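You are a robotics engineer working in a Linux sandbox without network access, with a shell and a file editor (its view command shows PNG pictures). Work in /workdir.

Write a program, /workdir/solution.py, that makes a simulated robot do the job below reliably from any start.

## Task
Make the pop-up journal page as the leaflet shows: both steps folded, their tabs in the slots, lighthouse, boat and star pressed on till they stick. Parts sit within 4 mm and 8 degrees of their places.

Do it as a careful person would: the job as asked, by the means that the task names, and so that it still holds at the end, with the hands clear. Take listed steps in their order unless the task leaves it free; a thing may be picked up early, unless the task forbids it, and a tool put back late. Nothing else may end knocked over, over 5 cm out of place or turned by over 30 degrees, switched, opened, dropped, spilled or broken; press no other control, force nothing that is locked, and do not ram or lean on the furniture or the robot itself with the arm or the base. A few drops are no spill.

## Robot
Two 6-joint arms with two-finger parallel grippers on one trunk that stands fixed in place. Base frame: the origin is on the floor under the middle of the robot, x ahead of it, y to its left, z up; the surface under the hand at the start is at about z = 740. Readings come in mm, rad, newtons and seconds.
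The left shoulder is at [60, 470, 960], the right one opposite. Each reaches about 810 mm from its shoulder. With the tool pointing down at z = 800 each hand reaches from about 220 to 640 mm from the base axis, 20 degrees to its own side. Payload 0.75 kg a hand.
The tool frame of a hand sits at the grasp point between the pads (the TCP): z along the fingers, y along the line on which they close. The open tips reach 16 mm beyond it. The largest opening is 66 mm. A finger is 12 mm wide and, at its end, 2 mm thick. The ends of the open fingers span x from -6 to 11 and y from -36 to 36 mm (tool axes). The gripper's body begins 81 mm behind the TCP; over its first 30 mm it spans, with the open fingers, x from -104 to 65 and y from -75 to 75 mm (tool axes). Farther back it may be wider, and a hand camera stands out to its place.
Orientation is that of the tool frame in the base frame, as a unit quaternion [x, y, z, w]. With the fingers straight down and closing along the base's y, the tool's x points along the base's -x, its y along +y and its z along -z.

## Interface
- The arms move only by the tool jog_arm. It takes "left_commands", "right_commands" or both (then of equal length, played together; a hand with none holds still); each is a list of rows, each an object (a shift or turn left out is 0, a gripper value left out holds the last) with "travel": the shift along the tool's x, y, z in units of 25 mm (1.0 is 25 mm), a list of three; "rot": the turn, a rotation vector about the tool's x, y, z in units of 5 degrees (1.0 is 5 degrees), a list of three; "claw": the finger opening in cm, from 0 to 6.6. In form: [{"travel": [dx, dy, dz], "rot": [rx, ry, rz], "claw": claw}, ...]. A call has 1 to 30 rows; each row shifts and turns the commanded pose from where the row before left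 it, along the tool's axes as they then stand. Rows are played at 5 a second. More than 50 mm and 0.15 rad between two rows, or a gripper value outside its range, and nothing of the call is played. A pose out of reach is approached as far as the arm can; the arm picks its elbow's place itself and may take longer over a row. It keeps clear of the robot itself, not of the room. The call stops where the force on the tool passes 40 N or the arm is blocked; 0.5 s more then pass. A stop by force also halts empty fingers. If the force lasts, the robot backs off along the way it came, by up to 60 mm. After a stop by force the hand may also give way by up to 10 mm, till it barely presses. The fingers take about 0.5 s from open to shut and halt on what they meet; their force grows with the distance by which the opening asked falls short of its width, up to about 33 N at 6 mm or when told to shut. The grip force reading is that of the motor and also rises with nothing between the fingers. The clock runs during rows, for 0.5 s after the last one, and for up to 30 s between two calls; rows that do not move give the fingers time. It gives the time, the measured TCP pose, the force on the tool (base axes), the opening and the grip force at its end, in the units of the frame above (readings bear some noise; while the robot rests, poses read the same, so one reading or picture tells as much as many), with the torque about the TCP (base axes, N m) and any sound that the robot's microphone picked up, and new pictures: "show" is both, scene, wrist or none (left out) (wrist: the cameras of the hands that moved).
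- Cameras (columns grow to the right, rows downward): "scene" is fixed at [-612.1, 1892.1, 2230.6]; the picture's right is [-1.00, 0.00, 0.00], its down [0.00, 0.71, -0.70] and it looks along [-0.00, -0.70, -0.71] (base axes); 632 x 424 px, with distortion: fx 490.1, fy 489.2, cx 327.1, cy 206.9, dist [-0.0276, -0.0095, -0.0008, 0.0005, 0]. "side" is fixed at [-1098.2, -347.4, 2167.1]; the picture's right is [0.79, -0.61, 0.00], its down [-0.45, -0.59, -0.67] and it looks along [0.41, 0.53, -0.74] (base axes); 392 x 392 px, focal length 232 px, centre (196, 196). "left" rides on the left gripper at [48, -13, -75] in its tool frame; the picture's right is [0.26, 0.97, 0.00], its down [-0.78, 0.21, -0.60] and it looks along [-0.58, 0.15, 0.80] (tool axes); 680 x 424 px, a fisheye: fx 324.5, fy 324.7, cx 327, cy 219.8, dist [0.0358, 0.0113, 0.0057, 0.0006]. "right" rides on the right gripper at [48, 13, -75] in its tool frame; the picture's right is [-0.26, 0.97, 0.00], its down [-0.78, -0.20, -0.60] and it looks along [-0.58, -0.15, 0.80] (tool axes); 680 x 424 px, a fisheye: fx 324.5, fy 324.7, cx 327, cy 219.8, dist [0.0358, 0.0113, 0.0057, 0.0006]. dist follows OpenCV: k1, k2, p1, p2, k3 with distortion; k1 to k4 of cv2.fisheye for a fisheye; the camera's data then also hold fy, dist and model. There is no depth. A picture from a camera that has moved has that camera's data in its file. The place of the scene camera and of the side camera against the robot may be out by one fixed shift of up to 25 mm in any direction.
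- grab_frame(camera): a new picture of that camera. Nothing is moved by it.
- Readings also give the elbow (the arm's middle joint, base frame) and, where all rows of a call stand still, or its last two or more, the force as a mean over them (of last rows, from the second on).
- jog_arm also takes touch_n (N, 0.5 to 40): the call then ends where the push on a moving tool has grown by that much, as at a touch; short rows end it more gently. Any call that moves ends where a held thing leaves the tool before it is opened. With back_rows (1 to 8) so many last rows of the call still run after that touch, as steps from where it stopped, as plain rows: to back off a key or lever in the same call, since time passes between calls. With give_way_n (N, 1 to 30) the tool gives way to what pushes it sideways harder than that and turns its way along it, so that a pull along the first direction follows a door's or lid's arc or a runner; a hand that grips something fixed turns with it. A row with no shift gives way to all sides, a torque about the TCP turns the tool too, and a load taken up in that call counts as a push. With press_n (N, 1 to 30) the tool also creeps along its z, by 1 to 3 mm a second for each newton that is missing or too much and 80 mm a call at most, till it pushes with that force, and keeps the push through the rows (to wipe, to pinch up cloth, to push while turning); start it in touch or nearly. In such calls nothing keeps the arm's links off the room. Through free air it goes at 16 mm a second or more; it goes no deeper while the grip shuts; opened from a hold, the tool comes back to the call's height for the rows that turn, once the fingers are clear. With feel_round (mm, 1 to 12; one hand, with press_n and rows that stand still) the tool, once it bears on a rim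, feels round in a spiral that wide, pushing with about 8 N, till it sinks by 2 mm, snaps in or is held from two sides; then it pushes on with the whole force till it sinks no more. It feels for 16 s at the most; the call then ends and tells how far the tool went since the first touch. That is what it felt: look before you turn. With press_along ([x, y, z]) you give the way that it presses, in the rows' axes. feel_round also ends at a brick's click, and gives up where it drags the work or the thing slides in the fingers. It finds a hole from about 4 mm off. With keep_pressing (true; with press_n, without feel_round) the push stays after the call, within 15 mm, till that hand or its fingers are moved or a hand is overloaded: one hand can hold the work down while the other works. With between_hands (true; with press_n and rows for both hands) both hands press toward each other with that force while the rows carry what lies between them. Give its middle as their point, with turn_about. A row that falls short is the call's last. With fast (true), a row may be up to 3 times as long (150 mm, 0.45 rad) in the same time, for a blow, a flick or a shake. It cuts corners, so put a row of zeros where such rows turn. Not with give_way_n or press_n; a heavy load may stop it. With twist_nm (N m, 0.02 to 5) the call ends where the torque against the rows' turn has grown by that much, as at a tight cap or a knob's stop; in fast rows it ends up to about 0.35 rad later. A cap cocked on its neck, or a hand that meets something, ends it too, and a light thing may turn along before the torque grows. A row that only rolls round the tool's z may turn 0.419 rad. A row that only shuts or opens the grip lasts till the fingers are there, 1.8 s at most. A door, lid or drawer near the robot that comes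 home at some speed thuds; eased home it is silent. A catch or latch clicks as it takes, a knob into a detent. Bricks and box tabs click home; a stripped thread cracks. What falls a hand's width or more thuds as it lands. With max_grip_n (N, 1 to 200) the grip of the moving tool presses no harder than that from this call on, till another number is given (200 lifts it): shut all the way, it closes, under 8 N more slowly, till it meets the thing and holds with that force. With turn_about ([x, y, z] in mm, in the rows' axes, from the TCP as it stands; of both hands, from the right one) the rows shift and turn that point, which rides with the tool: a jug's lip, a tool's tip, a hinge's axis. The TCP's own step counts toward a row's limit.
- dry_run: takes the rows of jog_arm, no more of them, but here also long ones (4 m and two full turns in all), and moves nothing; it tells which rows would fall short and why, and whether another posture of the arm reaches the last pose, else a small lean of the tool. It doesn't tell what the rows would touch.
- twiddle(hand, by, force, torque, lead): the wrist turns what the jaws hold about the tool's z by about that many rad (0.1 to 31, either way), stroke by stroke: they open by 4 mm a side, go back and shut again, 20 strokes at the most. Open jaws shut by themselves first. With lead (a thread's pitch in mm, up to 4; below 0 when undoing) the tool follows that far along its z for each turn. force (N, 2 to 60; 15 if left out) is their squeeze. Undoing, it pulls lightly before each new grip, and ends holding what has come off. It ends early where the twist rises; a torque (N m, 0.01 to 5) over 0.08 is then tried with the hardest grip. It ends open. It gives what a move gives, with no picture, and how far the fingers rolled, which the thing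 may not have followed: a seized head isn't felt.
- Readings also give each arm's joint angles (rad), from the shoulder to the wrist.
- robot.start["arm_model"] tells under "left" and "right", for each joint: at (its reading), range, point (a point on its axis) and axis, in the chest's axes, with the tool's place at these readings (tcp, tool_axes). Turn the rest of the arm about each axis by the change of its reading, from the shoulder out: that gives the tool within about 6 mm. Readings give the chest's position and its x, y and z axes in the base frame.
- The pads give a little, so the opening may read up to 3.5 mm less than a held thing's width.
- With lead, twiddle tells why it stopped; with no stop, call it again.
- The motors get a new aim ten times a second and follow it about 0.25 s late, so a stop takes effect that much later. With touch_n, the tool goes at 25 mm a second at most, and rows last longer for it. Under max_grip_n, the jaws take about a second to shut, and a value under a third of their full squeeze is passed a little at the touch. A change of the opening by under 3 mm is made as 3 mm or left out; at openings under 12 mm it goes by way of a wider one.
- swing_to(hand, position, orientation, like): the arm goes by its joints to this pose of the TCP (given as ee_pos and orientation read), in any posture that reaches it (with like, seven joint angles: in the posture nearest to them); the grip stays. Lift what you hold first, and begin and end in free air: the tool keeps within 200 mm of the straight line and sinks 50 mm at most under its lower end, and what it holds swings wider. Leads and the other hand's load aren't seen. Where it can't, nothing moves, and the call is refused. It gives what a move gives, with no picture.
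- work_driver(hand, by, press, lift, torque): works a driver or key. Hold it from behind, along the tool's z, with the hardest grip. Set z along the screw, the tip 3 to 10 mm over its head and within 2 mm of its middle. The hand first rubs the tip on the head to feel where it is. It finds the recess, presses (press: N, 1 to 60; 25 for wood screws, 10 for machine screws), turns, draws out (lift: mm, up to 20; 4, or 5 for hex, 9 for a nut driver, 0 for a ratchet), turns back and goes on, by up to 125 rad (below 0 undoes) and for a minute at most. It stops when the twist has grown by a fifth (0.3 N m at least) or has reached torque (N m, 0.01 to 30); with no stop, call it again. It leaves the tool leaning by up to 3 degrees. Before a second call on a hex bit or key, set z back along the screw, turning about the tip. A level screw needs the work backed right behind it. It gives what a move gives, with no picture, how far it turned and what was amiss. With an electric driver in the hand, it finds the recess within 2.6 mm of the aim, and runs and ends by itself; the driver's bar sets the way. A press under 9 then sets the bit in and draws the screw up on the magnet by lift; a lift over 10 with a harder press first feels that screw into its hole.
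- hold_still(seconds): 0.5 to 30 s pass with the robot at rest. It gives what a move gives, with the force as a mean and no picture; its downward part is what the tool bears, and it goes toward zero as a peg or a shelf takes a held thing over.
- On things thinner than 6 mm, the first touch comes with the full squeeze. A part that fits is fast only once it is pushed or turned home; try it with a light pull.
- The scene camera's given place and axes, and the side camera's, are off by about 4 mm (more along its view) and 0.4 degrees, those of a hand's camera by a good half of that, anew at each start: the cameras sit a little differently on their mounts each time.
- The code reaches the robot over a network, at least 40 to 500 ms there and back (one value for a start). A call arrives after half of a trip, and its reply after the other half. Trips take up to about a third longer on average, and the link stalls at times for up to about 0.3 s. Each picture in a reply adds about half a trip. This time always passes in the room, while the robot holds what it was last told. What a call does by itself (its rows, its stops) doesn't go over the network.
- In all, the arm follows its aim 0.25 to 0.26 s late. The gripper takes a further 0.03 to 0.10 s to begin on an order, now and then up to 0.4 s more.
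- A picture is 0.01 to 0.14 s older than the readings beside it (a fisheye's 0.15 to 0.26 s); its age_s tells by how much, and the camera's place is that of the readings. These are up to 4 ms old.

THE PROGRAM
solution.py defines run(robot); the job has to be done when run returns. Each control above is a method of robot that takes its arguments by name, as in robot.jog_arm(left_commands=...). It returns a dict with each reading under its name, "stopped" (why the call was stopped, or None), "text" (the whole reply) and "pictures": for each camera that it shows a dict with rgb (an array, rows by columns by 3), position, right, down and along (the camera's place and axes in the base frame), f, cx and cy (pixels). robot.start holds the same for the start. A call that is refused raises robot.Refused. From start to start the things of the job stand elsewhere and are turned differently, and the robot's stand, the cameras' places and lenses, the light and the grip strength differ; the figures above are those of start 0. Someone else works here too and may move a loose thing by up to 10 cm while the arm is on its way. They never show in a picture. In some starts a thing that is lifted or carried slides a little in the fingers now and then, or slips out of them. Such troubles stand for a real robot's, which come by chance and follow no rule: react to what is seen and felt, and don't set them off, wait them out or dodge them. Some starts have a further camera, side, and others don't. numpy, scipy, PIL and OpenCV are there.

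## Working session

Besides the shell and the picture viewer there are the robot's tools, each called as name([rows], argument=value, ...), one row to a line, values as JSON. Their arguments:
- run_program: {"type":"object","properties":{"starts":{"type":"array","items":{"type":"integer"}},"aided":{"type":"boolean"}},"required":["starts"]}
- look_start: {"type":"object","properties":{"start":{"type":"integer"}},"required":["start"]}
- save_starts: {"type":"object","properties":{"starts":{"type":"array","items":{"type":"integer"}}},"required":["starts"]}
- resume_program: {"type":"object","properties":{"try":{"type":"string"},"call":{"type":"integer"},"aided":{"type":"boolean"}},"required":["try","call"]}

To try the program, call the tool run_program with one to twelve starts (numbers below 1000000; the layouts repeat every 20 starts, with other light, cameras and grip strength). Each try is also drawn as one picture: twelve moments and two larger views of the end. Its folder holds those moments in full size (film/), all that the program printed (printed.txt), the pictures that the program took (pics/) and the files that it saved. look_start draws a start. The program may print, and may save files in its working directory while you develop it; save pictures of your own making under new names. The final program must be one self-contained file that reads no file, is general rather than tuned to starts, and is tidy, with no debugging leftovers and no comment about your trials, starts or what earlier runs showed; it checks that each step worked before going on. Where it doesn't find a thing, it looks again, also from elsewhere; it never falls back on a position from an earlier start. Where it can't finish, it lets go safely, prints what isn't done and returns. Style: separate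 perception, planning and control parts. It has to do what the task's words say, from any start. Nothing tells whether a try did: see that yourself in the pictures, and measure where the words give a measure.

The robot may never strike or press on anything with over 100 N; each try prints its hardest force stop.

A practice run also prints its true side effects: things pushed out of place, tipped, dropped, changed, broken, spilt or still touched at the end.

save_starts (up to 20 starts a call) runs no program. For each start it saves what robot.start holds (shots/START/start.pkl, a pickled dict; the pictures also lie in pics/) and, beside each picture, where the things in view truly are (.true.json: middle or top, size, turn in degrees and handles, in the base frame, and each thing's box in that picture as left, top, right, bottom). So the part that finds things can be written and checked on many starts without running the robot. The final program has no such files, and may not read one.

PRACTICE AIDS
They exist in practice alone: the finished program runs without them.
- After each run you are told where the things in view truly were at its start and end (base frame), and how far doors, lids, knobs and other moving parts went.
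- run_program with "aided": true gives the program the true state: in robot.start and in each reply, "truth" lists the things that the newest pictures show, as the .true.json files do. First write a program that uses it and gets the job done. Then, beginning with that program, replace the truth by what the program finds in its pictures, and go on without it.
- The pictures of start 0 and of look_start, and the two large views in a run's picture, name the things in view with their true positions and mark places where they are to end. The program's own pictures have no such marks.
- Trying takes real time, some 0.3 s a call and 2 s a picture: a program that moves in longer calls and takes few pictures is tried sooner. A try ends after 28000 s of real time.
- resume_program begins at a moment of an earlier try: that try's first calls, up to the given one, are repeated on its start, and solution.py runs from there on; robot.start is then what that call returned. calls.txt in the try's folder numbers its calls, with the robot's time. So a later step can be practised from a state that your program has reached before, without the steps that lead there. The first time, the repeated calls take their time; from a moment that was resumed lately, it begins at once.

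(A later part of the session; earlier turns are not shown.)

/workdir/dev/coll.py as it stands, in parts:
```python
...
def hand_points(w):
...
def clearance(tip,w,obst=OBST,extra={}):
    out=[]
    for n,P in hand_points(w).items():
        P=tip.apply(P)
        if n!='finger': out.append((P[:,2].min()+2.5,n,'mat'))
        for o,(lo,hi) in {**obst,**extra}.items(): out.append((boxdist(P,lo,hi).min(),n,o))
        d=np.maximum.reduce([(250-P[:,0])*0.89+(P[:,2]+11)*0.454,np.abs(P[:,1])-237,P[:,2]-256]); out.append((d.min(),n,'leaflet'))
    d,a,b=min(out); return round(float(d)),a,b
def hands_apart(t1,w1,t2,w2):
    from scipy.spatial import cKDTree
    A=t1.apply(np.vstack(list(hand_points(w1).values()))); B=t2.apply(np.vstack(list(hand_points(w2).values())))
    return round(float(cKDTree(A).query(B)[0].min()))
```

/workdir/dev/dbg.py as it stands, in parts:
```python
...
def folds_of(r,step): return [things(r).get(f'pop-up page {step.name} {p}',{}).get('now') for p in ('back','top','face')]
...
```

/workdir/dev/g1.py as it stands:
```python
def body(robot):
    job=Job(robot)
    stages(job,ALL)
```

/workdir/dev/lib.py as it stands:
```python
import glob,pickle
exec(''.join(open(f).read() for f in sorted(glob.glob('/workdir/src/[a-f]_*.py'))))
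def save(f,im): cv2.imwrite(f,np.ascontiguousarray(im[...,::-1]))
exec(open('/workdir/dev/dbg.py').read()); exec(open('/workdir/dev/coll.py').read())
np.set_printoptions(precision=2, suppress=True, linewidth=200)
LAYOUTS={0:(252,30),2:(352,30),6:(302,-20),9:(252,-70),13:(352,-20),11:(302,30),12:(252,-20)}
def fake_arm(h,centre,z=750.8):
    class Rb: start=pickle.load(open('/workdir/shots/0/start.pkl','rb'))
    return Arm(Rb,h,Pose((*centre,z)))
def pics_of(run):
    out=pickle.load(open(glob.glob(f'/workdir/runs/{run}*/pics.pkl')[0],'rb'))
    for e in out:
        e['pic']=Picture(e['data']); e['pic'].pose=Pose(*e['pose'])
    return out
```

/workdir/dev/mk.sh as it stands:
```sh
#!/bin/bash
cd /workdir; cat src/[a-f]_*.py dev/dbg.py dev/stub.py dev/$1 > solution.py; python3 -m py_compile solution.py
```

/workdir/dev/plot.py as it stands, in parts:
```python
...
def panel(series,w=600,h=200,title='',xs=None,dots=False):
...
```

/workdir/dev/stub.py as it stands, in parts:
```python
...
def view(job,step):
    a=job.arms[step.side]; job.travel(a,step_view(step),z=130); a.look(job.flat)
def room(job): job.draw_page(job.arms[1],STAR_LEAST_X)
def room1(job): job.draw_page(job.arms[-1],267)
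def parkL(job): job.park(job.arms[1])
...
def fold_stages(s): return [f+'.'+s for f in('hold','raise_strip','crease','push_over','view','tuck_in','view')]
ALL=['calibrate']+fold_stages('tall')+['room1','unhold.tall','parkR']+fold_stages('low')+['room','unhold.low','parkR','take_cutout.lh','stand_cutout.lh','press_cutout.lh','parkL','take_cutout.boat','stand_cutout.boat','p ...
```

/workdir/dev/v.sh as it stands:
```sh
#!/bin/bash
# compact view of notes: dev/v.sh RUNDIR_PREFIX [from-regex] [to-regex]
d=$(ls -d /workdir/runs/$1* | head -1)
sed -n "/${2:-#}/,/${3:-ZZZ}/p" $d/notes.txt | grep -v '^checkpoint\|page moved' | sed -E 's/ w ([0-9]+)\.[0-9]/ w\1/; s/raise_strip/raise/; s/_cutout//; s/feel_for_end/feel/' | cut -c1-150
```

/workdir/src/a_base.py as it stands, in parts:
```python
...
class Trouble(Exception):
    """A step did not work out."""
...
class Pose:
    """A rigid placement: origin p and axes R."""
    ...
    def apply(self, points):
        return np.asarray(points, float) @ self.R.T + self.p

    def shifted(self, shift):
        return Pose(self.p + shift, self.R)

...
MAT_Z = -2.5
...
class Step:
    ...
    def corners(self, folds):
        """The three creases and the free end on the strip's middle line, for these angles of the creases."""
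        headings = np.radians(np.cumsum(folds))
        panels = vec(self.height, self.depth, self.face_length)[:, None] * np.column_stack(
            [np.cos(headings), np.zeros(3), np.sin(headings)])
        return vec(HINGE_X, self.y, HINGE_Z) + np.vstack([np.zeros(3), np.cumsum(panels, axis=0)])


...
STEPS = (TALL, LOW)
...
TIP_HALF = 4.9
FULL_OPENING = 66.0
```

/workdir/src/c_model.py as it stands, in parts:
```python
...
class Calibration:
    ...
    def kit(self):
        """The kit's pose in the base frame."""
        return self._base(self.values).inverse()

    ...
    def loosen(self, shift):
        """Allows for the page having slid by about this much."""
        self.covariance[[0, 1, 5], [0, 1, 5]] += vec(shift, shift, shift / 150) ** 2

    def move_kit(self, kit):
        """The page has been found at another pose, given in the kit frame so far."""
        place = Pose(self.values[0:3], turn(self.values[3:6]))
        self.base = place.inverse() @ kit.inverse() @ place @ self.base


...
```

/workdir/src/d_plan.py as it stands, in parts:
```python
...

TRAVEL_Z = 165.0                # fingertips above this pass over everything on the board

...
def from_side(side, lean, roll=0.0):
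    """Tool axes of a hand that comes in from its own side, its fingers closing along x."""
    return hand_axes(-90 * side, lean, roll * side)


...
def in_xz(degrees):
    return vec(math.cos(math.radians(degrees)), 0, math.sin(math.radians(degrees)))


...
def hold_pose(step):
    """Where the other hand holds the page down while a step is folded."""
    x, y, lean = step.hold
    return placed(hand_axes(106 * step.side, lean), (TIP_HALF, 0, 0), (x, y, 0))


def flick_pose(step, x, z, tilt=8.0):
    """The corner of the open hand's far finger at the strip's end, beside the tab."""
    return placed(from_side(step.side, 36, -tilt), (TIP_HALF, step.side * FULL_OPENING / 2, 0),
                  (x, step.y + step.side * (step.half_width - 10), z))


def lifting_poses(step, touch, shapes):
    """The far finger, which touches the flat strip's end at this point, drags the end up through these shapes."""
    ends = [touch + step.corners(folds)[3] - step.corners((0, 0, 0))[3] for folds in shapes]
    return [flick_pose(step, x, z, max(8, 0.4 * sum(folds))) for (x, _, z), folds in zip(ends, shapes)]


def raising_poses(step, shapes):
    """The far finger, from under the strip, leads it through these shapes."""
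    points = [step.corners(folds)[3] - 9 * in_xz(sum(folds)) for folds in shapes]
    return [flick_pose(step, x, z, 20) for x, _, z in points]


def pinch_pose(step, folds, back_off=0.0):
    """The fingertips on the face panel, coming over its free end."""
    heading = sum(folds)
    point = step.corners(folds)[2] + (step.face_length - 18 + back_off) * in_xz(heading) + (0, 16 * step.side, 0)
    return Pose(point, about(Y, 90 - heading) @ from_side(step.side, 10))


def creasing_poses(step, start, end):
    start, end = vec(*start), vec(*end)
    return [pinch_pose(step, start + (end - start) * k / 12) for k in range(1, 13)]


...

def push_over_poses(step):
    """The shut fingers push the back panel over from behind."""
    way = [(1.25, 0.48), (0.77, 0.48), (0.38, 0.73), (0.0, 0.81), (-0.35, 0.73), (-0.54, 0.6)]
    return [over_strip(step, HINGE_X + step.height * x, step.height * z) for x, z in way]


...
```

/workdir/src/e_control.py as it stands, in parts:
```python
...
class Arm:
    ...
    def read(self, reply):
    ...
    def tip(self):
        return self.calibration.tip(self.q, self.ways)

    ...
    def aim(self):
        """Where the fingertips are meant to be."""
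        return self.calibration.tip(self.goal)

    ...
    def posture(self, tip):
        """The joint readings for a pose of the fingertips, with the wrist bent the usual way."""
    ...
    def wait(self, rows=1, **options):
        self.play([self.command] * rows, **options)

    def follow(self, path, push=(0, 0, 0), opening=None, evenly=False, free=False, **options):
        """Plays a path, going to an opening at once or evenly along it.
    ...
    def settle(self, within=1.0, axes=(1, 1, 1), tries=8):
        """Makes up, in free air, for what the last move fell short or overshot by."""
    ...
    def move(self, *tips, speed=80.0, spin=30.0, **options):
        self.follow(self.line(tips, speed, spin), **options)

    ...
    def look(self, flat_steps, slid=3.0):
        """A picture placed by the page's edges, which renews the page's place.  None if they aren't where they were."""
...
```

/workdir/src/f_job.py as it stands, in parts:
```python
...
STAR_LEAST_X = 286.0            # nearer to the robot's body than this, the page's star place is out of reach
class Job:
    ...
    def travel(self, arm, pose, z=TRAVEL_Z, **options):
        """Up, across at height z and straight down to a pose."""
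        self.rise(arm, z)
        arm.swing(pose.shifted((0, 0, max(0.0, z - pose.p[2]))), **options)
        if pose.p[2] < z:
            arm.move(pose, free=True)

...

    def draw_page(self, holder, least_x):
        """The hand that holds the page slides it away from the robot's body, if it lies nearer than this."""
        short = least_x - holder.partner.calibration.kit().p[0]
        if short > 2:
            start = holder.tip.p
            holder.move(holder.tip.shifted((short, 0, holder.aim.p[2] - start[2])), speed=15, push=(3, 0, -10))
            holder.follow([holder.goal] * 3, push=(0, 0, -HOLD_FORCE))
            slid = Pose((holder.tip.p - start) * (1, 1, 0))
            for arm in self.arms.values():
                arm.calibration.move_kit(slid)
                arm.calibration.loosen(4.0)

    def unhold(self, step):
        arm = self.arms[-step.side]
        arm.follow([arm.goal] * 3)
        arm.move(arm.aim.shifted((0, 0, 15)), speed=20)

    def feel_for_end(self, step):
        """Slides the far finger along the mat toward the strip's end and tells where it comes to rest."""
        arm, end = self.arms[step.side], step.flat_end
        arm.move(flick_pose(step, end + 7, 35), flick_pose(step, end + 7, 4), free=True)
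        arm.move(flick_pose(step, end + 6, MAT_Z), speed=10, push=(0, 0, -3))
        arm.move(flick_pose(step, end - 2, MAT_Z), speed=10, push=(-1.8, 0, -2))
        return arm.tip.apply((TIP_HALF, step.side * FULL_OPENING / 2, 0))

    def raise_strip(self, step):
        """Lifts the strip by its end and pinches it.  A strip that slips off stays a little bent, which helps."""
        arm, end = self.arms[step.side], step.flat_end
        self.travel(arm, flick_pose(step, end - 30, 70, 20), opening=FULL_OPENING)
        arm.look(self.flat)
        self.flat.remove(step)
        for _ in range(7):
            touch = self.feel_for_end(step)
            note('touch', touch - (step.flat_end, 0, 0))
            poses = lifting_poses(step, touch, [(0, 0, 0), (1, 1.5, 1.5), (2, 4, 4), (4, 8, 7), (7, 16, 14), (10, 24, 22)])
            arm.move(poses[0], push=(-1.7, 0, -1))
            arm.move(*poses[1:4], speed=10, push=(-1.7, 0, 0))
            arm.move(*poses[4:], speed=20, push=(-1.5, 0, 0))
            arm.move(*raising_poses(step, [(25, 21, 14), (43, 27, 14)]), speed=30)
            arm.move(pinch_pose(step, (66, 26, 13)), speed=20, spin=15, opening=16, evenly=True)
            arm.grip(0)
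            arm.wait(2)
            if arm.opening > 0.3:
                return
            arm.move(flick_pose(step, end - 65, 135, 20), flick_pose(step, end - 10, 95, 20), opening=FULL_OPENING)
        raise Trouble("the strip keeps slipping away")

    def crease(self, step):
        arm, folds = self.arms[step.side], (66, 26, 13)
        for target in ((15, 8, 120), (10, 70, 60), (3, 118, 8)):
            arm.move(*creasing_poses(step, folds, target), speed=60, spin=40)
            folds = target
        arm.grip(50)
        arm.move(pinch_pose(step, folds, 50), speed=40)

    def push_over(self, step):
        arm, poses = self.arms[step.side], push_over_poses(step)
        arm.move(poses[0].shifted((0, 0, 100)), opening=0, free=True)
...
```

```bash
cd /workdir && dev/v.sh 037 'checkpoint view.low' 'checkpoint take_star' | sed -n '/draw_page/,$p' | cut -c1-125 | head -62
```

```text
#208 draw_page:83 l [35 76 3] m [-1.4 -1.3 0.6] w0 pg260,30,1
#209 draw_page:84 l [36 76 3] m [-0.3 -1.5 0.5] w0 pg260,30,1
#210 unhold:92 l [-1 78 4] m [0.9 -0.9 0.9] w0 pg260,30,1 [6 37 68] tab [131.3 75.5]
#211 unhold:93 l [-2 79 17] m [-0.1 1 -0.3] w0 pg260,30,1 [6 37 68] tab [131.3 75.5]
#212 r [10 -126 165] m [-0.9 -0.7 0.2] w65 pg260,30,1
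#213 r [32 -332 250] m [2.2 -2.5 -0.5] w65 pg260,30,1
#214 find:171 l [-1 79 167] m [1.6 1 1.8] w0 pg260,30,1 [44.7 219.3 -1.6] yaw -1.0 tilt 85 [9 74 66]
#215 find:171 l [-51 218 165] m [0.6 -1.1 0.4] w66 pg260,30,1 [44.7 219.3 -1.6] yaw -1.0 tilt 85 [9 74 66]
#216 find:171 l [-52 219 102] m [0 -0.4 -0.7] w66 pg260,30,1 [44.7 219.3 -1.6] yaw -1.0 tilt 85 [9 74 66]
#217 find:172 l [-52 219 102] m [-0.1 -0.3 -0.9] w66 pg260,30,1 [44.7 219.3 -1.6] yaw -1.0 tilt 85 [9 74 66]
expected [13 217.7 -1.9] true [44.7 219.3 -1.6]
#218 take:177 l [-53 219 126] m [-0.7 -0.4 0.9] w66 pg260,30,1 [44.7 219.3 -1.6] yaw -1.0 tilt 85 [9 74 66]
#219 take:177 l [15 219 126] m [1.8 1.6 0.9] w36 pg260,30,1 [44.7 219.3 -1.6] yaw -1.0 tilt 85 [9 74 66]
#220 take:177 l [14 221 105] m [0.8 3 -0.6] w36 pg260,30,1 [44.7 219.3 -1.6] yaw -1.0 tilt 85 [9 74 66]
#221 take:178 l [12 218 70] m [-0.6 0.3 -0.2] w36 pg260,30,1 [44.7 219.3 -1.6] yaw -1.0 tilt 85 [9 74 66]
#222 take:180 l [12 218 69] m [-1.1 0.1 -1.4] w0 pg260,30,1 [44.8 219.3 -1.8] yaw -1.0 tilt 90 [9 74 66]
#223 take:181 l [12 218 69] m [-1 0.2 -1.4] w0 pg260,30,1 [44.8 219.3 -1.8] yaw -1.0 tilt 90 [9 74 66]
#224 take:182 l [14 217 95] m [0.6 -0.7 0.1] w0 pg260,30,1 [45.8 219.2 25.2] yaw -1.0 tilt 90 [9 74 66]
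#225 stand:186 l [13 216 133] m [0.3 -1.7 0.9] w0 pg260,30,1 [45.8 218.2 62.2] yaw -1.0 tilt 90 [9 74 66]
#226 stand:186 l [11 57 133] m [-1.4 -1.1 0.7] w0 pg260,30,1 [47.5 58.2 62.3] yaw 0.0 tilt 93 [9 74 66]
#227 stand:186 l [12 57 133] m [-0.8 -1 0.7] w0 pg260,30,1 [47.5 58.2 62.3] yaw 0.0 tilt 93 [9 74 66]
#228 stand:187 l [12 57 133] m [-0.8 -1.1 0.8] w0 pg260,30,1 [47.5 58.2 62.3] yaw 0.0 tilt 93 [9 74 66]
#229 stand:188 l [14 58 77] m [1 -0.2 0.6] w0 pg260,30,1 [17.5 58.7 7.3] yaw 0.0 tilt 93 [9 74 66]
#230 stand:189 l [11 59 76] m [-1.3 0.5 -0.8] w0 pg260,30,1 [15.5 59.7 5.3] yaw -1.0 tilt 93 [9 74 66]
#231 stand:189 l [13 59 78] m [0.3 0.6 0.9] w0 pg260,30,1 [16.5 59.7 7.3] yaw -1.0 tilt 93 [9 74 66]
#232 stand:190 l [13 58 78] m [0.4 0.4 1 ] w0 pg260,30,1 [16.5 59.7 7.3] yaw -1.0 tilt 93 [9 74 66]
expected [16.7 59.1 5.9] true [16.5 59.7 7.3]
grip [0 -0.2 0.1 -0 -0 -0 ]
#233 stand:192 l [23 57 74] m [-0.3 -1.1 -0.2] w0 pg260,30,1 [28.5 57.5 3.3] yaw -1.0 tilt 93 [9 74 66]
#234 stand:193 l [26 58 74] m [1.9 -0.3 0.3] w0 pg260,30,1 [29.5 58.5 3.3] yaw 0.0 tilt 93 [9 74 66]
#235 stand:193 l [22 58 75] m [-1.4 0.1 0.9] w0 pg260,30,1 [26.5 58.5 4.3] yaw -1.0 tilt 93 [9 74 66]
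#236 stand:193 l [25 56 74] m [1.6 -1.7 0.1] w0 pg260,30,1 [29.5 56.5 3.3] yaw 0.0 tilt 93 [9 74 66]
#237 stand:193 l [23 58 73] m [-0.5 -0.1 -0.7] w0 pg260,30,1 [27.5 58.6 2.3] yaw 0.0 tilt 93 [9 74 66]
#238 stand:195 l [22 58 71] m [-1.6 0.5 -1.2] w0 pg260,30,1 [26.5 59.5 0.3] yaw -1.0 tilt 93 [9 74 66]
#239 stand:196 l [21 59 71] m [-2.4 1.4 -1.3] w12 pg260,30,1 [29.5 60 0.3] yaw 10.0 tilt 93 [9 74 66]
#240 stand:197 l [22 60 66] m [-1.6 1.9 -2.8] w12 pg260,30,1 [35.7 59.6 -0.2] yaw 25.0 tilt 99 [9 74 66]
#241 stand:198 l [22 60 61] m [-1.5 2.4 -3.9] w12 pg260,30,1 [35.7 59.6 -0.2] yaw 25.0 tilt 99 [9 74 66]
#242 stand:199 l [22 61 60] m [-2 2.8 -3.8] w12 pg260,30,1 [34.7 59.6 -0.2] yaw 25.0 tilt 99 [9 74 66]
#243 press:205 l [30 59 64] m [-0.4 0.5 -0.2] w12 pg260,30,1 [36 59.8 0.3] yaw 25.0 tilt 94 [9 74 66]
#244 press:206 l [53 59 64] m [-1 0.7 0.4] w59 pg260,31,0 [35.7 58.7 -1.6] yaw 25.0 tilt 95 [8 71 66]
#245 press:207 l [52 57 26] m [-1.5 -0.7 -0.5] w59 pg261,31,0 [36.5 58.3 -4.1] yaw 24.0 tilt 100 [6 65 66]
#246 press:208 l [49 59 25] m [-0.9 0.9 -1 ] w47 pg260,31,0 [37.1 60.3 0.7] yaw 21.0 tilt 98 [7 64 66]
#247 press:209 l [47 58 26] m [-1.9 -0.4 0.4] w0 pg270,41,-10 [26.4 63.5 0.2] yaw 11.0 tilt 90 [8 64 66]
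#248 press:210 l [48 58 27] m [-1.8 -0.4 0.6] w0 pg270,41,-10 [26.5 62.6 0.2] yaw 11.0 tilt 90 [8 64 66]
#249 press:211 l [47 58 27] m [-2.1 -0.1 0.6] w60 pg270,41,-10 [76 76 13.3] yaw 19.0 tilt 155 [8 64 66]
#250 press:212 l [47 57 116] m [-2.2 -0.7 0.4] w60 pg270,41,-10 [76 76 103.3] yaw 19.0 tilt 155 [8 64 66]
#251 l [47 58 165] m [-2 0.1 0.5] w60 pg270,41,-10
#252 l [32 333 250] m [2.4 3 -0.1] w66 pg270,41,-10
#253 find:171 r [-65 -216 164] m [0.4 1 -1.1] w65 pg270,41,-10 [70.6 -222.1 -1.8] yaw 10.0 tilt 90 [6 37 68]
#254 find:171 r [-66 -216 105] m [0.1 1.4 -0.2] w65 pg270,41,-10 [70.6 -222.1 -1.8] yaw 10.0 tilt 90 [6 37 68]
#255 find:172 r [-66 -216 105] m [0 1.2 -0.3] w65 pg270,41,-10 [70.6 -222.1 -1.8] yaw 10.0 tilt 90 [6 37 68]
expected [-0.8 -218.1 0.1] true [70.6 -222.1 -1.8]
#256 take:177 r [-67 -217 127] m [-0.9 0.6 1.7] w65 pg270,41,-10 [70.6 -222.1 -1.8] yaw 10.0 tilt 90 [6 37 68]
#257 take:177 r [0 -219 125] m [1.2 -0.7 -0.5] w35 pg270,41,-10 [70.6 -222.1 -1.8] yaw 10.0 tilt 90 [6 37 68]
#258 take:177 r [-0 -218 92] m [0.5 0.3 -0.1] w35 pg270,41,-10 [70.6 -222.1 -1.8] yaw 10.0 tilt 90 [6 37 68]
#259 take:178 r [0 -218 57] m [0.8 -0.4 -0.2] w35 pg270,41,-10 [70.6 -222.1 -1.8] yaw 10.0 tilt 90 [6 37 68]
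#260 take:180 r [1 -220 56] m [1.6 -1.5 -0.7] w1 pg270,41,-10 [70.2 -222.2 -1.8] yaw 10.0 tilt 91 [6 37 68]
#261 take:181 r [1 -220 56] m [1.7 -1.5 -0.7] w1 pg270,41,-10 [70.2 -222.2 -1.8] yaw 10.0 tilt 91 [6 37 68]
#262 take:182 r [1 -221 82] m [1.6 -2.9 -0.5] w1 pg270,41,-10 [69.8 -223.3 23.2] yaw 10.0 tilt 90 [6 37 68]
#263 stand:186 r [-0 -221 116] m [0.6 -3.4 -1.3] w1 pg270,41,-10 [69 -224.4 57.2] yaw 10.0 tilt 90 [6 37 68]
#264 stand:186 r [-3 -51 119] m [-2.7 0.9 2.5] w1 pg270,41,-10 [36.1 -56.6 61.2] yaw 11.0 tilt 93 [6 37 68]
#265 stand:186 r [-1 -51 118] m [-0.7 0.8 1.6] w1 pg270,41,-10 [38.1 -56.2 60.2] yaw 11.0 tilt 93 [6 37 68]
```

```bash
cd /workdir && python3 - <<'EOF'
p='src/f_job.py'; s=open(p).read()
a=s.index("    def draw_page"); b=s.index("    def unhold")
s=s[:a]+'''    def draw_page(self, step, least_x):
        """Takes the page by a folded step and slides it away from the robot's body, if it lies nearer than this."""
        arm = self.arms[step.side]
        short = least_x - arm.calibration.kit().p[0]
        if short < 3:
            return
        wide = min(FULL_OPENING, step.depth + 22)
        grip = Pose((step.slot_x + step.depth / 2, step.y - 15 * step.side, 0.4 * step.height), from_side(step.side, 10))
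        self.travel(arm, grip.shifted((0, 0, 0.6 * step.height + 8)), z=100, opening=wide)
        arm.settle(1.5)
        arm.move(grip, speed=30)
        arm.grip(0, 12)
        arm.wait(5)
        start = arm.tip.p
        arm.move(grip.shifted((short, 0, 0)), speed=15, push=(0.7, 0, 0))
        arm.follow([arm.goal])
        arm.grip(wide)
        slid = Pose((arm.tip.p - start) * (1, 1, 0))
        arm.move(arm.aim.shifted((0, 0, 70)), speed=30)
        for arm in self.arms.values():
            arm.calibration.move_kit(slid)
            arm.calibration.loosen(4.0)

'''+s[b:]
a=s.index("    def feel_for_end"); b=s.index("    def push_over")
s=s[:a]+'''    def feel_for_end(self, step):
        """Slides the far finger along the mat against the strip's end and tells where it comes to rest."""
        arm, end = self.arms[step.side], step.flat_end
        arm.move(flick_pose(step, end + 6, MAT_Z), speed=10, push=(0, 0, -3))
        arm.move(flick_pose(step, end - 2, MAT_Z), speed=10, push=(-1.6, 0, -2))
        return arm.tip.apply((TIP_HALF, step.side * FULL_OPENING / 2, 0))

    def bend_up(self, step):
        """Drags the strip's end up by friction, first a little for a better hold, then till it stays bent."""
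        arm, end = self.arms[step.side], step.flat_end
        arm.move(flick_pose(step, end + 7, 40), flick_pose(step, end + 7, 4), free=True)
        poses = lifting_poses(step, self.feel_for_end(step), [(0, 0, 0), (1.5, 1.5, 1)])
        arm.move(poses[0], push=(-1.7, 0, -1))
        arm.move(poses[1], speed=10, push=(-1.7, 0, 0))
        arm.move(poses[1].shifted((7, 0, -2)), speed=10)
        poses = lifting_poses(step, self.feel_for_end(step), [(0, 0, 0), (2, 4, 4), (3, 10, 7), (6, 21, 11), (9, 33, 14)])
        arm.move(poses[0], push=(-1.7, 0, -1))
        arm.move(*poses[1:3], speed=20, push=(-1.7, 0, 0))
        arm.move(*poses[3:], speed=40, push=(-1.2, 0, 0))
        arm.move(flick_pose(step, end + 7, 55), speed=30)

    def raise_strip(self, step):
        """Gets a finger under the strip, raises it and pinches its face panel."""
        arm, end = self.arms[step.side], step.flat_end
        self.travel(arm, flick_pose(step, end - 30, 70, 20), opening=FULL_OPENING)
        arm.look(self.flat)
        self.flat.remove(step)
        for _ in range(7):
            self.bend_up(step)
            arm.move(flick_pose(step, end + 7, 1.5, 20), free=True)
            for p in raising_poses(step, [(0, 11, 1), (9, 20, 4), (20, 29, 6), (34, 36, 7)]): arm.move(p, speed=30)
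            arm.move(pinch_pose(step, RAISED), speed=20, spin=15, opening=16, evenly=True)
            arm.grip(0)
            arm.wait(2)
            if arm.opening > 0.3:
                return
            arm.move(flick_pose(step, end - 65, 135, 20), flick_pose(step, end - 10, 95, 20), opening=FULL_OPENING)
        raise Trouble("the strip keeps slipping away")

    def crease(self, step):
        arm, folds = self.arms[step.side], RAISED
        for target in CREASING:
            arm.move(*creasing_poses(step, folds, target), speed=60, spin=40)
            folds = target
        arm.grip(50)
        arm.move(pinch_pose(step, folds, 50), speed=40)

'''+s[b:]
open(p,'w').write(s)
p='src/d_plan.py'; s=open(p).read()
s=s.replace('''    points = [step.corners(folds)[3] - 9 * in_xz(sum(folds)) for folds in shapes]''','''    points = [step.corners(folds)[3] - 16 * in_xz(max(72, sum(folds))) for folds in shapes]''')
s=s.replace("max(8, 0.4 * sum(folds)))","max(8, 0.25 * sum(folds)))")
s=s.replace('''TRAVEL_Z = 165.0 ''','''RAISED = (54, 42, 8)            # angles of the back, top and face creases as a strip is pinched
CREASING = ((90, 20, 0), (15, 12, 116), (16, 68, 59), (20, 115, 8))     # ... and those that it is led through
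TRAVEL_Z = 165.0 ''')
open(p,'w').write(s)
p='dev/stub.py'; s=open(p).read()
s=s.replace("def room(job): job.draw_page(job.arms[1],STAR_LEAST_X)","def room(job): job.draw_page(LOW,STAR_LEAST_X)").replace("job.draw_page(job.arms[-1],267)","job.draw_page(TALL,267)")
s=s.replace("['room1','unhold.tall','parkR']","['unhold.tall','parkR','room1']").replace("['room','unhold.low','parkR',","['unhold.low','parkL','room','parkR',")
s=s.replace("a.look(job.flat)\ndef room","a.look(job.flat); job.nview=getattr(job,'nview',0)+1\n    if job.nview%2==0 and folds_of(a.reply,step)[2]<75: raise Trouble('not latched')\ndef room",1)
open(p,'w').write(s)
EOF
grep -n "nview" dev/stub.py; dev/mk.sh g1.py
cat > dev/t14.py <<'EOF'
exec(open('/workdir/dev/lib.py').read())
for st in STEPS:
    H=hold_pose(st); f=RAISED
    for t in CREASING:
        ps=creasing_poses(st,f,t); f=t
        print(st.name,t,min(clearance(p,1) for p in ps),min(hands_apart(p,1,H,0) for p in ps),[k for k,c in LAYOUTS.items() if any(fake_arm('left' if st.side>0 else 'right',c).posture(p) is None for p in ps[::3]+ps[-1:])], min(p.apply(np.vstack(list(hand_points(1).values())))[:,0].min() for p in ps).round())
    print(hands_apart(pinch_pose(st,f,50),50,H,0),pinch_pose(st,f,50).apply(np.vstack(list(hand_points(1).values())))[:,0].min(),[k for k,c in LAYOUTS.items() if fake_arm('left' if st.side>0 else 'right',c).posture(pinch_pose(st,RAISED)) is None])
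EOF
python3 dev/t14.py
```

```text
11:    a=job.arms[step.side]; job.travel(a,step_view(step),z=130); a.look(job.flat); job.nview=getattr(job,'nview',0)+1
12:    if job.nview%2==0 and folds_of(a.reply,step)[2]<75: raise Trouble('not latched')
tall step (90, 20, 0) (98, 'cam', 'lighthouse') 52 [] -74.0
tall step (15, 12, 116) (44, 'rail', 'mat') 13 [] -86.0
tall step (16, 68, 59) (46, 'rail', 'mat') 12 [] -116.0
tall step (20, 115, 8) (54, 'cam', 'lighthouse') 18 [] -148.0
53 -188.09775255769793 []
low step (90, 20, 0) (108, 'cam', 'boat') 45 [] -74.0
low step (15, 12, 116) (38, 'rail', 'mat') 15 [] -76.0
low step (16, 68, 59) (42, 'rail', 'mat') 15 [] -117.0
low step (20, 115, 8) (54, 'rail', 'mat') 18 [] -160.0
52 -199.56456342250868 []
```

```bash
cd /workdir && ls && wc -l src/*.py dev/*.py dev/*.sh && cat src/a_base.py src/c_model.py
```

```text
__pycache__
dev
old
pics
runs
shots
solution.py
src
start0
   172 src/a_base.py
   205 src/b_vision.py
   168 src/c_model.py
   145 src/d_plan.py
   234 src/e_control.py
   283 src/f_job.py
    16 dev/a1.py
    14 dev/a2.py
    16 dev/a3.py
    28 dev/a4.py
    29 dev/a5.py
    18 dev/c1.py
     2 dev/c2.py
    28 dev/coll.py
    87 dev/dbg.py
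    18 dev/e1.py
    15 dev/e10.py
    19 dev/e11.py
    24 dev/e12.py
    22 dev/e13.py
    16 dev/e14.py
    17 dev/e15.py
    16 dev/e16.py
    19 dev/e17.py
    14 dev/e18.py
    14 dev/e19.py
    21 dev/e2.py
    18 dev/e20.py
    22 dev/e21.py
    23 dev/e22.py
    25 dev/e3.py
    26 dev/e4.py
    23 dev/e5.py
    16 dev/e6.py
    14 dev/e7.py
    16 dev/e8.py
    21 dev/e9.py
     9 dev/f1.py
    54 dev/f2.py
    48 dev/f3.py
    53 dev/fit0.py
     3 dev/g1.py
    33 dev/g2.py
    29 dev/g3.py
    29 dev/geo.py
    26 dev/kin.py
    15 dev/kin0.py
     5 dev/lg.py
    14 dev/lib.py
    54 dev/lib0.py
     6 dev/m1.py
    29 dev/m2.py
    16 dev/mont.py
    18 dev/plot.py
    21 dev/stub.py
    10 dev/t1.py
    19 dev/t10.py
    13 dev/t11.py
    16 dev/t12.py
    14 dev/t13.py
     7 dev/t14.py
    12 dev/t2.py
    19 dev/t3.py
    13 dev/t4.py
    12 dev/t5.py
    12 dev/t6.py
     7 dev/t7.py
    14 dev/t8.py
    13 dev/t9.py
     2 dev/mk.sh
     3 dev/n.sh
     4 dev/v.sh
  2516 total
"""Makes the pop-up journal page: folds both steps, then sticks on lighthouse, boat and star.

Lengths are in mm.  Work is planned in the kit frame: its origin is the middle of the page's
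top face, x runs from the page toward the flat strips, y to the left and z up.
"""
import math
import re
from dataclasses import dataclass
from itertools import zip_longest

import cv2
import numpy as np
from scipy.ndimage import gaussian_filter1d, map_coordinates
from scipy.spatial.transform import Rotation

# ======================================================================================
# Geometry
# ======================================================================================

X, Y, Z = np.eye(3)


class Trouble(Exception):
    """A step did not work out."""


def vec(*values):
    return np.array(values, float)


def unit(v):
    return v / np.linalg.norm(v, axis=-1, keepdims=True)


def turn(rotvec):
    """Rotation matrix of a rotation vector (rad)."""
    angle = math.sqrt(rotvec[0] ** 2 + rotvec[1] ** 2 + rotvec[2] ** 2)
    if angle < 1e-12:
        return np.eye(3)
    x, y, z = rotvec / angle
    k = np.array([[0, -z, y], [z, 0, -x], [-y, x, 0]])
    return np.eye(3) + math.sin(angle) * k + (1 - math.cos(angle)) * k @ k


def about(axis, degrees):
    return turn(axis * math.radians(degrees))


def rotvec_of(matrix):
    return Rotation.from_matrix(matrix).as_rotvec()


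def squared_up(matrix):
    u, _, vt = np.linalg.svd(matrix)
    return u @ vt


class Pose:
    """A rigid placement: origin p and axes R."""

    def __init__(self, p=(0, 0, 0), R=np.eye(3)):
        self.p, self.R = np.array(p, float), R

    def __matmul__(self, other):
        return Pose(self.p + self.R @ other.p, self.R @ other.R)

    def inverse(self):
        return Pose(-self.R.T @ self.p, self.R.T)

    def apply(self, points):
        return np.asarray(points, float) @ self.R.T + self.p

    def shifted(self, shift):
        return Pose(self.p + shift, self.R)

    def nudged(self, change):
        """Shifted by change[:3] and turned about its own origin by change[3:]."""
        return Pose(self.p + change[:3], turn(change[3:6]) @ self.R)

    def minus(self, other):
        """The nudge that takes other to this pose."""
        return np.concatenate([self.p - other.p, rotvec_of(self.R @ other.R.T)])


def solve(residuals, x, steps, rounds=5):
    """Gauss-Newton with numeric slopes.  Returns the solution and its information matrix."""
    x = np.array(x, float)
    for _ in range(rounds):
        r = residuals(x)
        slopes = np.array([(residuals(x + s * e) - r) / s for s, e in zip(steps, np.eye(len(x)))]).T
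        information = slopes.T @ slopes
        change = np.linalg.solve(information, slopes.T @ r)
        x -= change
        if change @ information @ change < 1e-2:
            break
    return x, information


def softened(r, scale):
    """Residuals whose squares grow only slowly beyond scale, so that strays count little."""
    return np.sign(r) * scale * np.sqrt(np.log1p((r / scale) ** 2))


# ======================================================================================
# The kit and the hand
# ======================================================================================

CARD = 1.6                      # thickness of the strips
MAT_Z = -2.5
HINGE_X, HINGE_Z = 70.0, -0.9   # the crease between the page and a strip
PAGE_HALF = (70.0, 115.0)
SLOT_HALF = (1.85, 14.0)
TAB_HALF, TAB_LENGTH, SHOULDER_GAP = 12.5, 3.0, 2.0


@dataclass(frozen=True)
class Step:
    name: str
    y: float
    half_width: float
    height: float
    depth: float
    hold: tuple                 # x, y and lean of the hand that holds the page while this step is folded

    @property
    def side(self):
        """Sign of y at the strip's outer edge; the hand of that side folds it."""
        return 1 if self.y > 0 else -1

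    @property
    def slot_x(self):
        return HINGE_X - self.depth

    @property
    def face_length(self):
        return self.height - SHOULDER_GAP

    @property
    def flat_end(self):
        return HINGE_X + self.height + self.depth + self.face_length

    def corners(self, folds):
        """The three creases and the free end on the strip's middle line, for these angles of the creases."""
        headings = np.radians(np.cumsum(folds))
        panels = vec(self.height, self.depth, self.face_length)[:, None] * np.column_stack(
            [np.cos(headings), np.zeros(3), np.sin(headings)])
        return vec(HINGE_X, self.y, HINGE_Z) + np.vstack([np.zeros(3), np.cumsum(panels, axis=0)])


TALL = Step("tall step", 58.0, 34.0, 52.0, 38.0, (6.0, -60.0, 40.0))
LOW = Step("low step", -52.0, 36.0, 38.0, 52.0, (-5.0, 85.0, 34.0))
STEPS = (TALL, LOW)


@dataclass(frozen=True)
class Part:
    """A gummed part.  A cutout's origin is the middle of its foot, the star's is its centre."""
    name: str
    home: tuple                 # where it waits on the board
    place: tuple                # where it belongs on the page
    step: Step = None
    grip_z: float = 0.0         # how high above its foot a cutout is taken


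LIGHTHOUSE = Part("lighthouse", (50.0, 220.0, -2.0), (TALL.slot_x - CARD, TALL.y, 0.0), TALL, 72.0)
BOAT = Part("boat", (48.0, -220.0, -2.0), (LOW.slot_x - CARD, LOW.y, 0.0), LOW, 57.0)
STAR = Part("star", (148.0, 220.0, 28.3), (-30.0, 62.0, 0.6))
STAR_POINT = 29.0               # from the star's centre to its points

TIP = Pose((3.7, 0.0, 15.4))    # middle of the shut fingertips, in the tool frame
TIP_HALF = 4.9
FULL_OPENING = 66.0


# ======================================================================================
# The arm's model, learnt from the pictures
# ======================================================================================

JOINTS = [0, 1, 3, 4, 5, 6]     # of the seven readings; the third is no joint


class Kinematics:
    """The arm as its readings have it, in the base frame."""

    def __init__(self, start, hand):
        model, chest = start["arm_model"][hand], Pose(start["chest position"], np.array(start["chest axes"]).T)
        self.rest = np.array(model["at"])[JOINTS]
        self.limits = np.array(model["range"])[JOINTS]
        self.points = chest.apply(np.array(model["point"])[JOINTS])
        self.axes = unit(np.array(model["axis"])[JOINTS]) @ chest.R.T
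        self.tool = chest @ Pose(model["tcp"], squared_up(np.array(model["tool_axes"]).T))

    def chain(self, q):
        """The tool's pose, and a point on and the direction of each joint's axis."""
        p, R = np.zeros(3), np.eye(3)
        points, axes = np.empty((6, 3)), np.empty((6, 3))
        for k in range(6):
            points[k], axes[k] = R @ self.points[k] + p, R @ self.axes[k]
            R = R @ turn((q[k] - self.rest[k]) * self.axes[k])
            p = points[k] - R @ self.points[k]
        return Pose(p, R) @ self.tool, points, axes

    def pose(self, q):
        return self.chain(q)[0]

    def jacobian(self, q):
        tool, points, axes = self.chain(q)
        return tool, np.vstack([np.cross(axes, tool.p - points).T, axes.T])

    def joints(self, pose, near):
        """The joint angles for a pose, or None where it is out of reach."""
        q, weights = near.copy(), vec(1, 1, 1, 200, 200, 200)
        for _ in range(60):
            tool, jacobian = self.jacobian(q)
            error, jacobian = pose.minus(tool) * weights, jacobian * weights[:, None]
            if np.abs(error).max() < 0.01:
                return q
            change = np.linalg.solve(jacobian.T @ jacobian + 2 * np.eye(6), jacobian.T @ error)
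            q += change * min(1.0, 0.3 / np.abs(change).max())
        return None

    def joints_read(self, q, pose):
        """Blends the rounded joint readings with the finer reading of the tool's pose."""
        weights = 1 / vec(0.1, 0.1, 0.1, 1e-3, 1e-3, 1e-3)
        tool, jacobian = self.jacobian(q)
        jacobian = jacobian * weights[:, None]
        return q + np.linalg.solve(jacobian.T @ jacobian + np.eye(6) / 8e-4 ** 2,
                                   jacobian.T @ (pose.minus(tool) * weights))

    def weight_torques(self, q):
        """Roughly what the links' weight puts on each joint (N m)."""
        tool, points, axes = self.chain(q)
        places = np.array([(points[1] + points[2]) / 2, (points[2] + points[3]) / 2, (points[3] + points[4]) / 2,
                           points[5], tool.apply((-10, 0, -125))])
        masses = vec(0.9, 0.35, 0.41, 0.2, 0.6)
        levers = np.array([masses[k:] @ (places[k:] - points[j]) for j, k in enumerate((0, 0, 1, 2, 3, 4))])
        return -9.81e-3 * (levers[:, 1] * axes[:, 0] - levers[:, 0] * axes[:, 1])


class Calibration:
    """Maps joint readings to the hand's true pose in the kit frame.

    A Kalman filter learns the page's place, each joint's offset, gain, sag and play, and the camera's seat.
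    """
    KIT, OFFSET, GAIN, SAG, PLAY, SEAT = (slice(6 * k, 6 * k + 6) for k in range(6))
    SPREAD = np.concatenate([
        vec(60, 60, 20, 0.005, 0.005, 0.15), vec(0.03, 0.025, 0.03, 0.06, 0.04, 0.06), np.full(6, 0.005),
        1e-3 * vec(0.1, 0.7, 1.5, 5, 5, 5), 1e-3 * vec(0.3, 0.3, 0.4, 1.5, 0.8, 1.2),
        vec(2.5, 1.5, 3.5, 0.004, 0.004, 0.004)])
    SCATTER = vec(0.2, 0.2, 0.2, 1.2e-3, 1.2e-3, 1.2e-3)    # of a sighting about the model

    def __init__(self, kinematics, kit, seat):
        self.kinematics, self.base, self.seat = kinematics, kit.inverse(), seat
        self.values = np.zeros(len(self.SPREAD))
        self.covariance = np.diag(self.SPREAD ** 2)

    def _base(self, values):
        return Pose(values[0:3], turn(values[3:6])) @ self.base

    def _joint_errors(self, values, q, weight, ways):
        return (values[self.OFFSET] + values[self.GAIN] * (q - self.kinematics.rest)
                + values[self.SAG] * weight + values[self.PLAY] * ways)

    def _tool(self, values, q, weight, ways):
        return self._base(values) @ self.kinematics.pose(q + self._joint_errors(values, q, weight, ways))

    def _camera(self, values, q, weight, ways):
        return self._tool(values, q, weight, ways) @ self.seat.nudged(values[self.SEAT])

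    def kit(self):
        """The kit's pose in the base frame."""
        return self._base(self.values).inverse()

    def tip(self, q, ways=0):
        return self._tool(self.values, q, self.kinematics.weight_torques(q), ways) @ TIP

    def camera(self, q, ways=0):
        return self._camera(self.values, q, self.kinematics.weight_torques(q), ways)

    def camera_spread(self, q):
        """How far off camera(q) may be, as a nudge."""
        weight = self.kinematics.weight_torques(q)
        camera = self._camera(self.values, q, weight, 0)
        slopes = np.array([self._camera(self.values + step, q, weight, 0).minus(camera)
                           for step in np.diag(self.SPREAD * 1e-3)]).T / (self.SPREAD * 1e-3)
        return np.sqrt(np.diag(slopes @ self.covariance @ slopes.T) + self.SCATTER ** 2)

    def joints(self, tip, near):
        """The joint readings at which the fingertips truly have this pose, or None."""
        errors = self._joint_errors(self.values, near, self.kinematics.weight_torques(near), 0)
        true = self.kinematics.joints(self.kit() @ tip @ TIP.inverse(), near + errors)
        if true is None:
            return None
        q = true - errors
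        return true - self._joint_errors(self.values, q, self.kinematics.weight_torques(q), 0)

    @classmethod
    def _root(cls, information):
        covariance = np.linalg.inv(information + np.diag(vec(1e-4, 1e-4, 1e-4, 1, 1, 1))) + np.diag(cls.SCATTER ** 2)
        return np.linalg.cholesky(np.linalg.inv(covariance)).T

    def _learn(self, predict, fit):
        mean, prior, root = self.values, np.linalg.cholesky(np.linalg.inv(self.covariance)).T, self._root(fit.information)
        self.values, information = solve(
            lambda values: np.concatenate([prior @ (values - mean), root @ predict(values).minus(fit.pose)]),
            mean, self.SPREAD * 1e-3)
        self.covariance = np.linalg.inv(information)

    def camera_seat(self):
        return self.seat.nudged(self.values[self.SEAT])

    def add_seat(self, fit):
        """Takes in where the fingers' outlines put the camera on the hand."""
        self._learn(lambda values: self.seat.nudged(values[self.SEAT]), fit)

    def add(self, q, ways, fit):
        """Takes in where the page's edges put the camera."""
        weight = self.kinematics.weight_torques(q)
        self._learn(lambda values: self._camera(values, q, weight, ways), fit)

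    def loosen(self, shift):
        """Allows for the page having slid by about this much."""
        self.covariance[[0, 1, 5], [0, 1, 5]] += vec(shift, shift, shift / 150) ** 2

    def move_kit(self, kit):
        """The page has been found at another pose, given in the kit frame so far."""
        place = Pose(self.values[0:3], turn(self.values[3:6]))
        self.base = place.inverse() @ kit.inverse() @ place @ self.base


class Servos:
    """How far each joint's command must lead it (rad) for its weight, its friction and a push."""
    STIFFNESS = vec(43, 265, 227, 78, 37, 10.4)             # N m per rad
    SAG = 1e-3 * vec(0, -2.55, -4.8, 0, 0, 0)               # per N m of weight
    FRICTION = 1e-3 * vec(4.4, 4.0, 8.7, 3.4, 2.7, 6.2)
    LOAD_FRICTION = 1e-3 * vec(0, 1.1, 0, 0, 0, 0)          # per N m of weight

    @classmethod
    def lead(cls, weight, ways, torques):
        return cls.SAG * weight + ways * (cls.FRICTION + cls.LOAD_FRICTION * np.abs(weight)) + torques / cls.STIFFNESS
```

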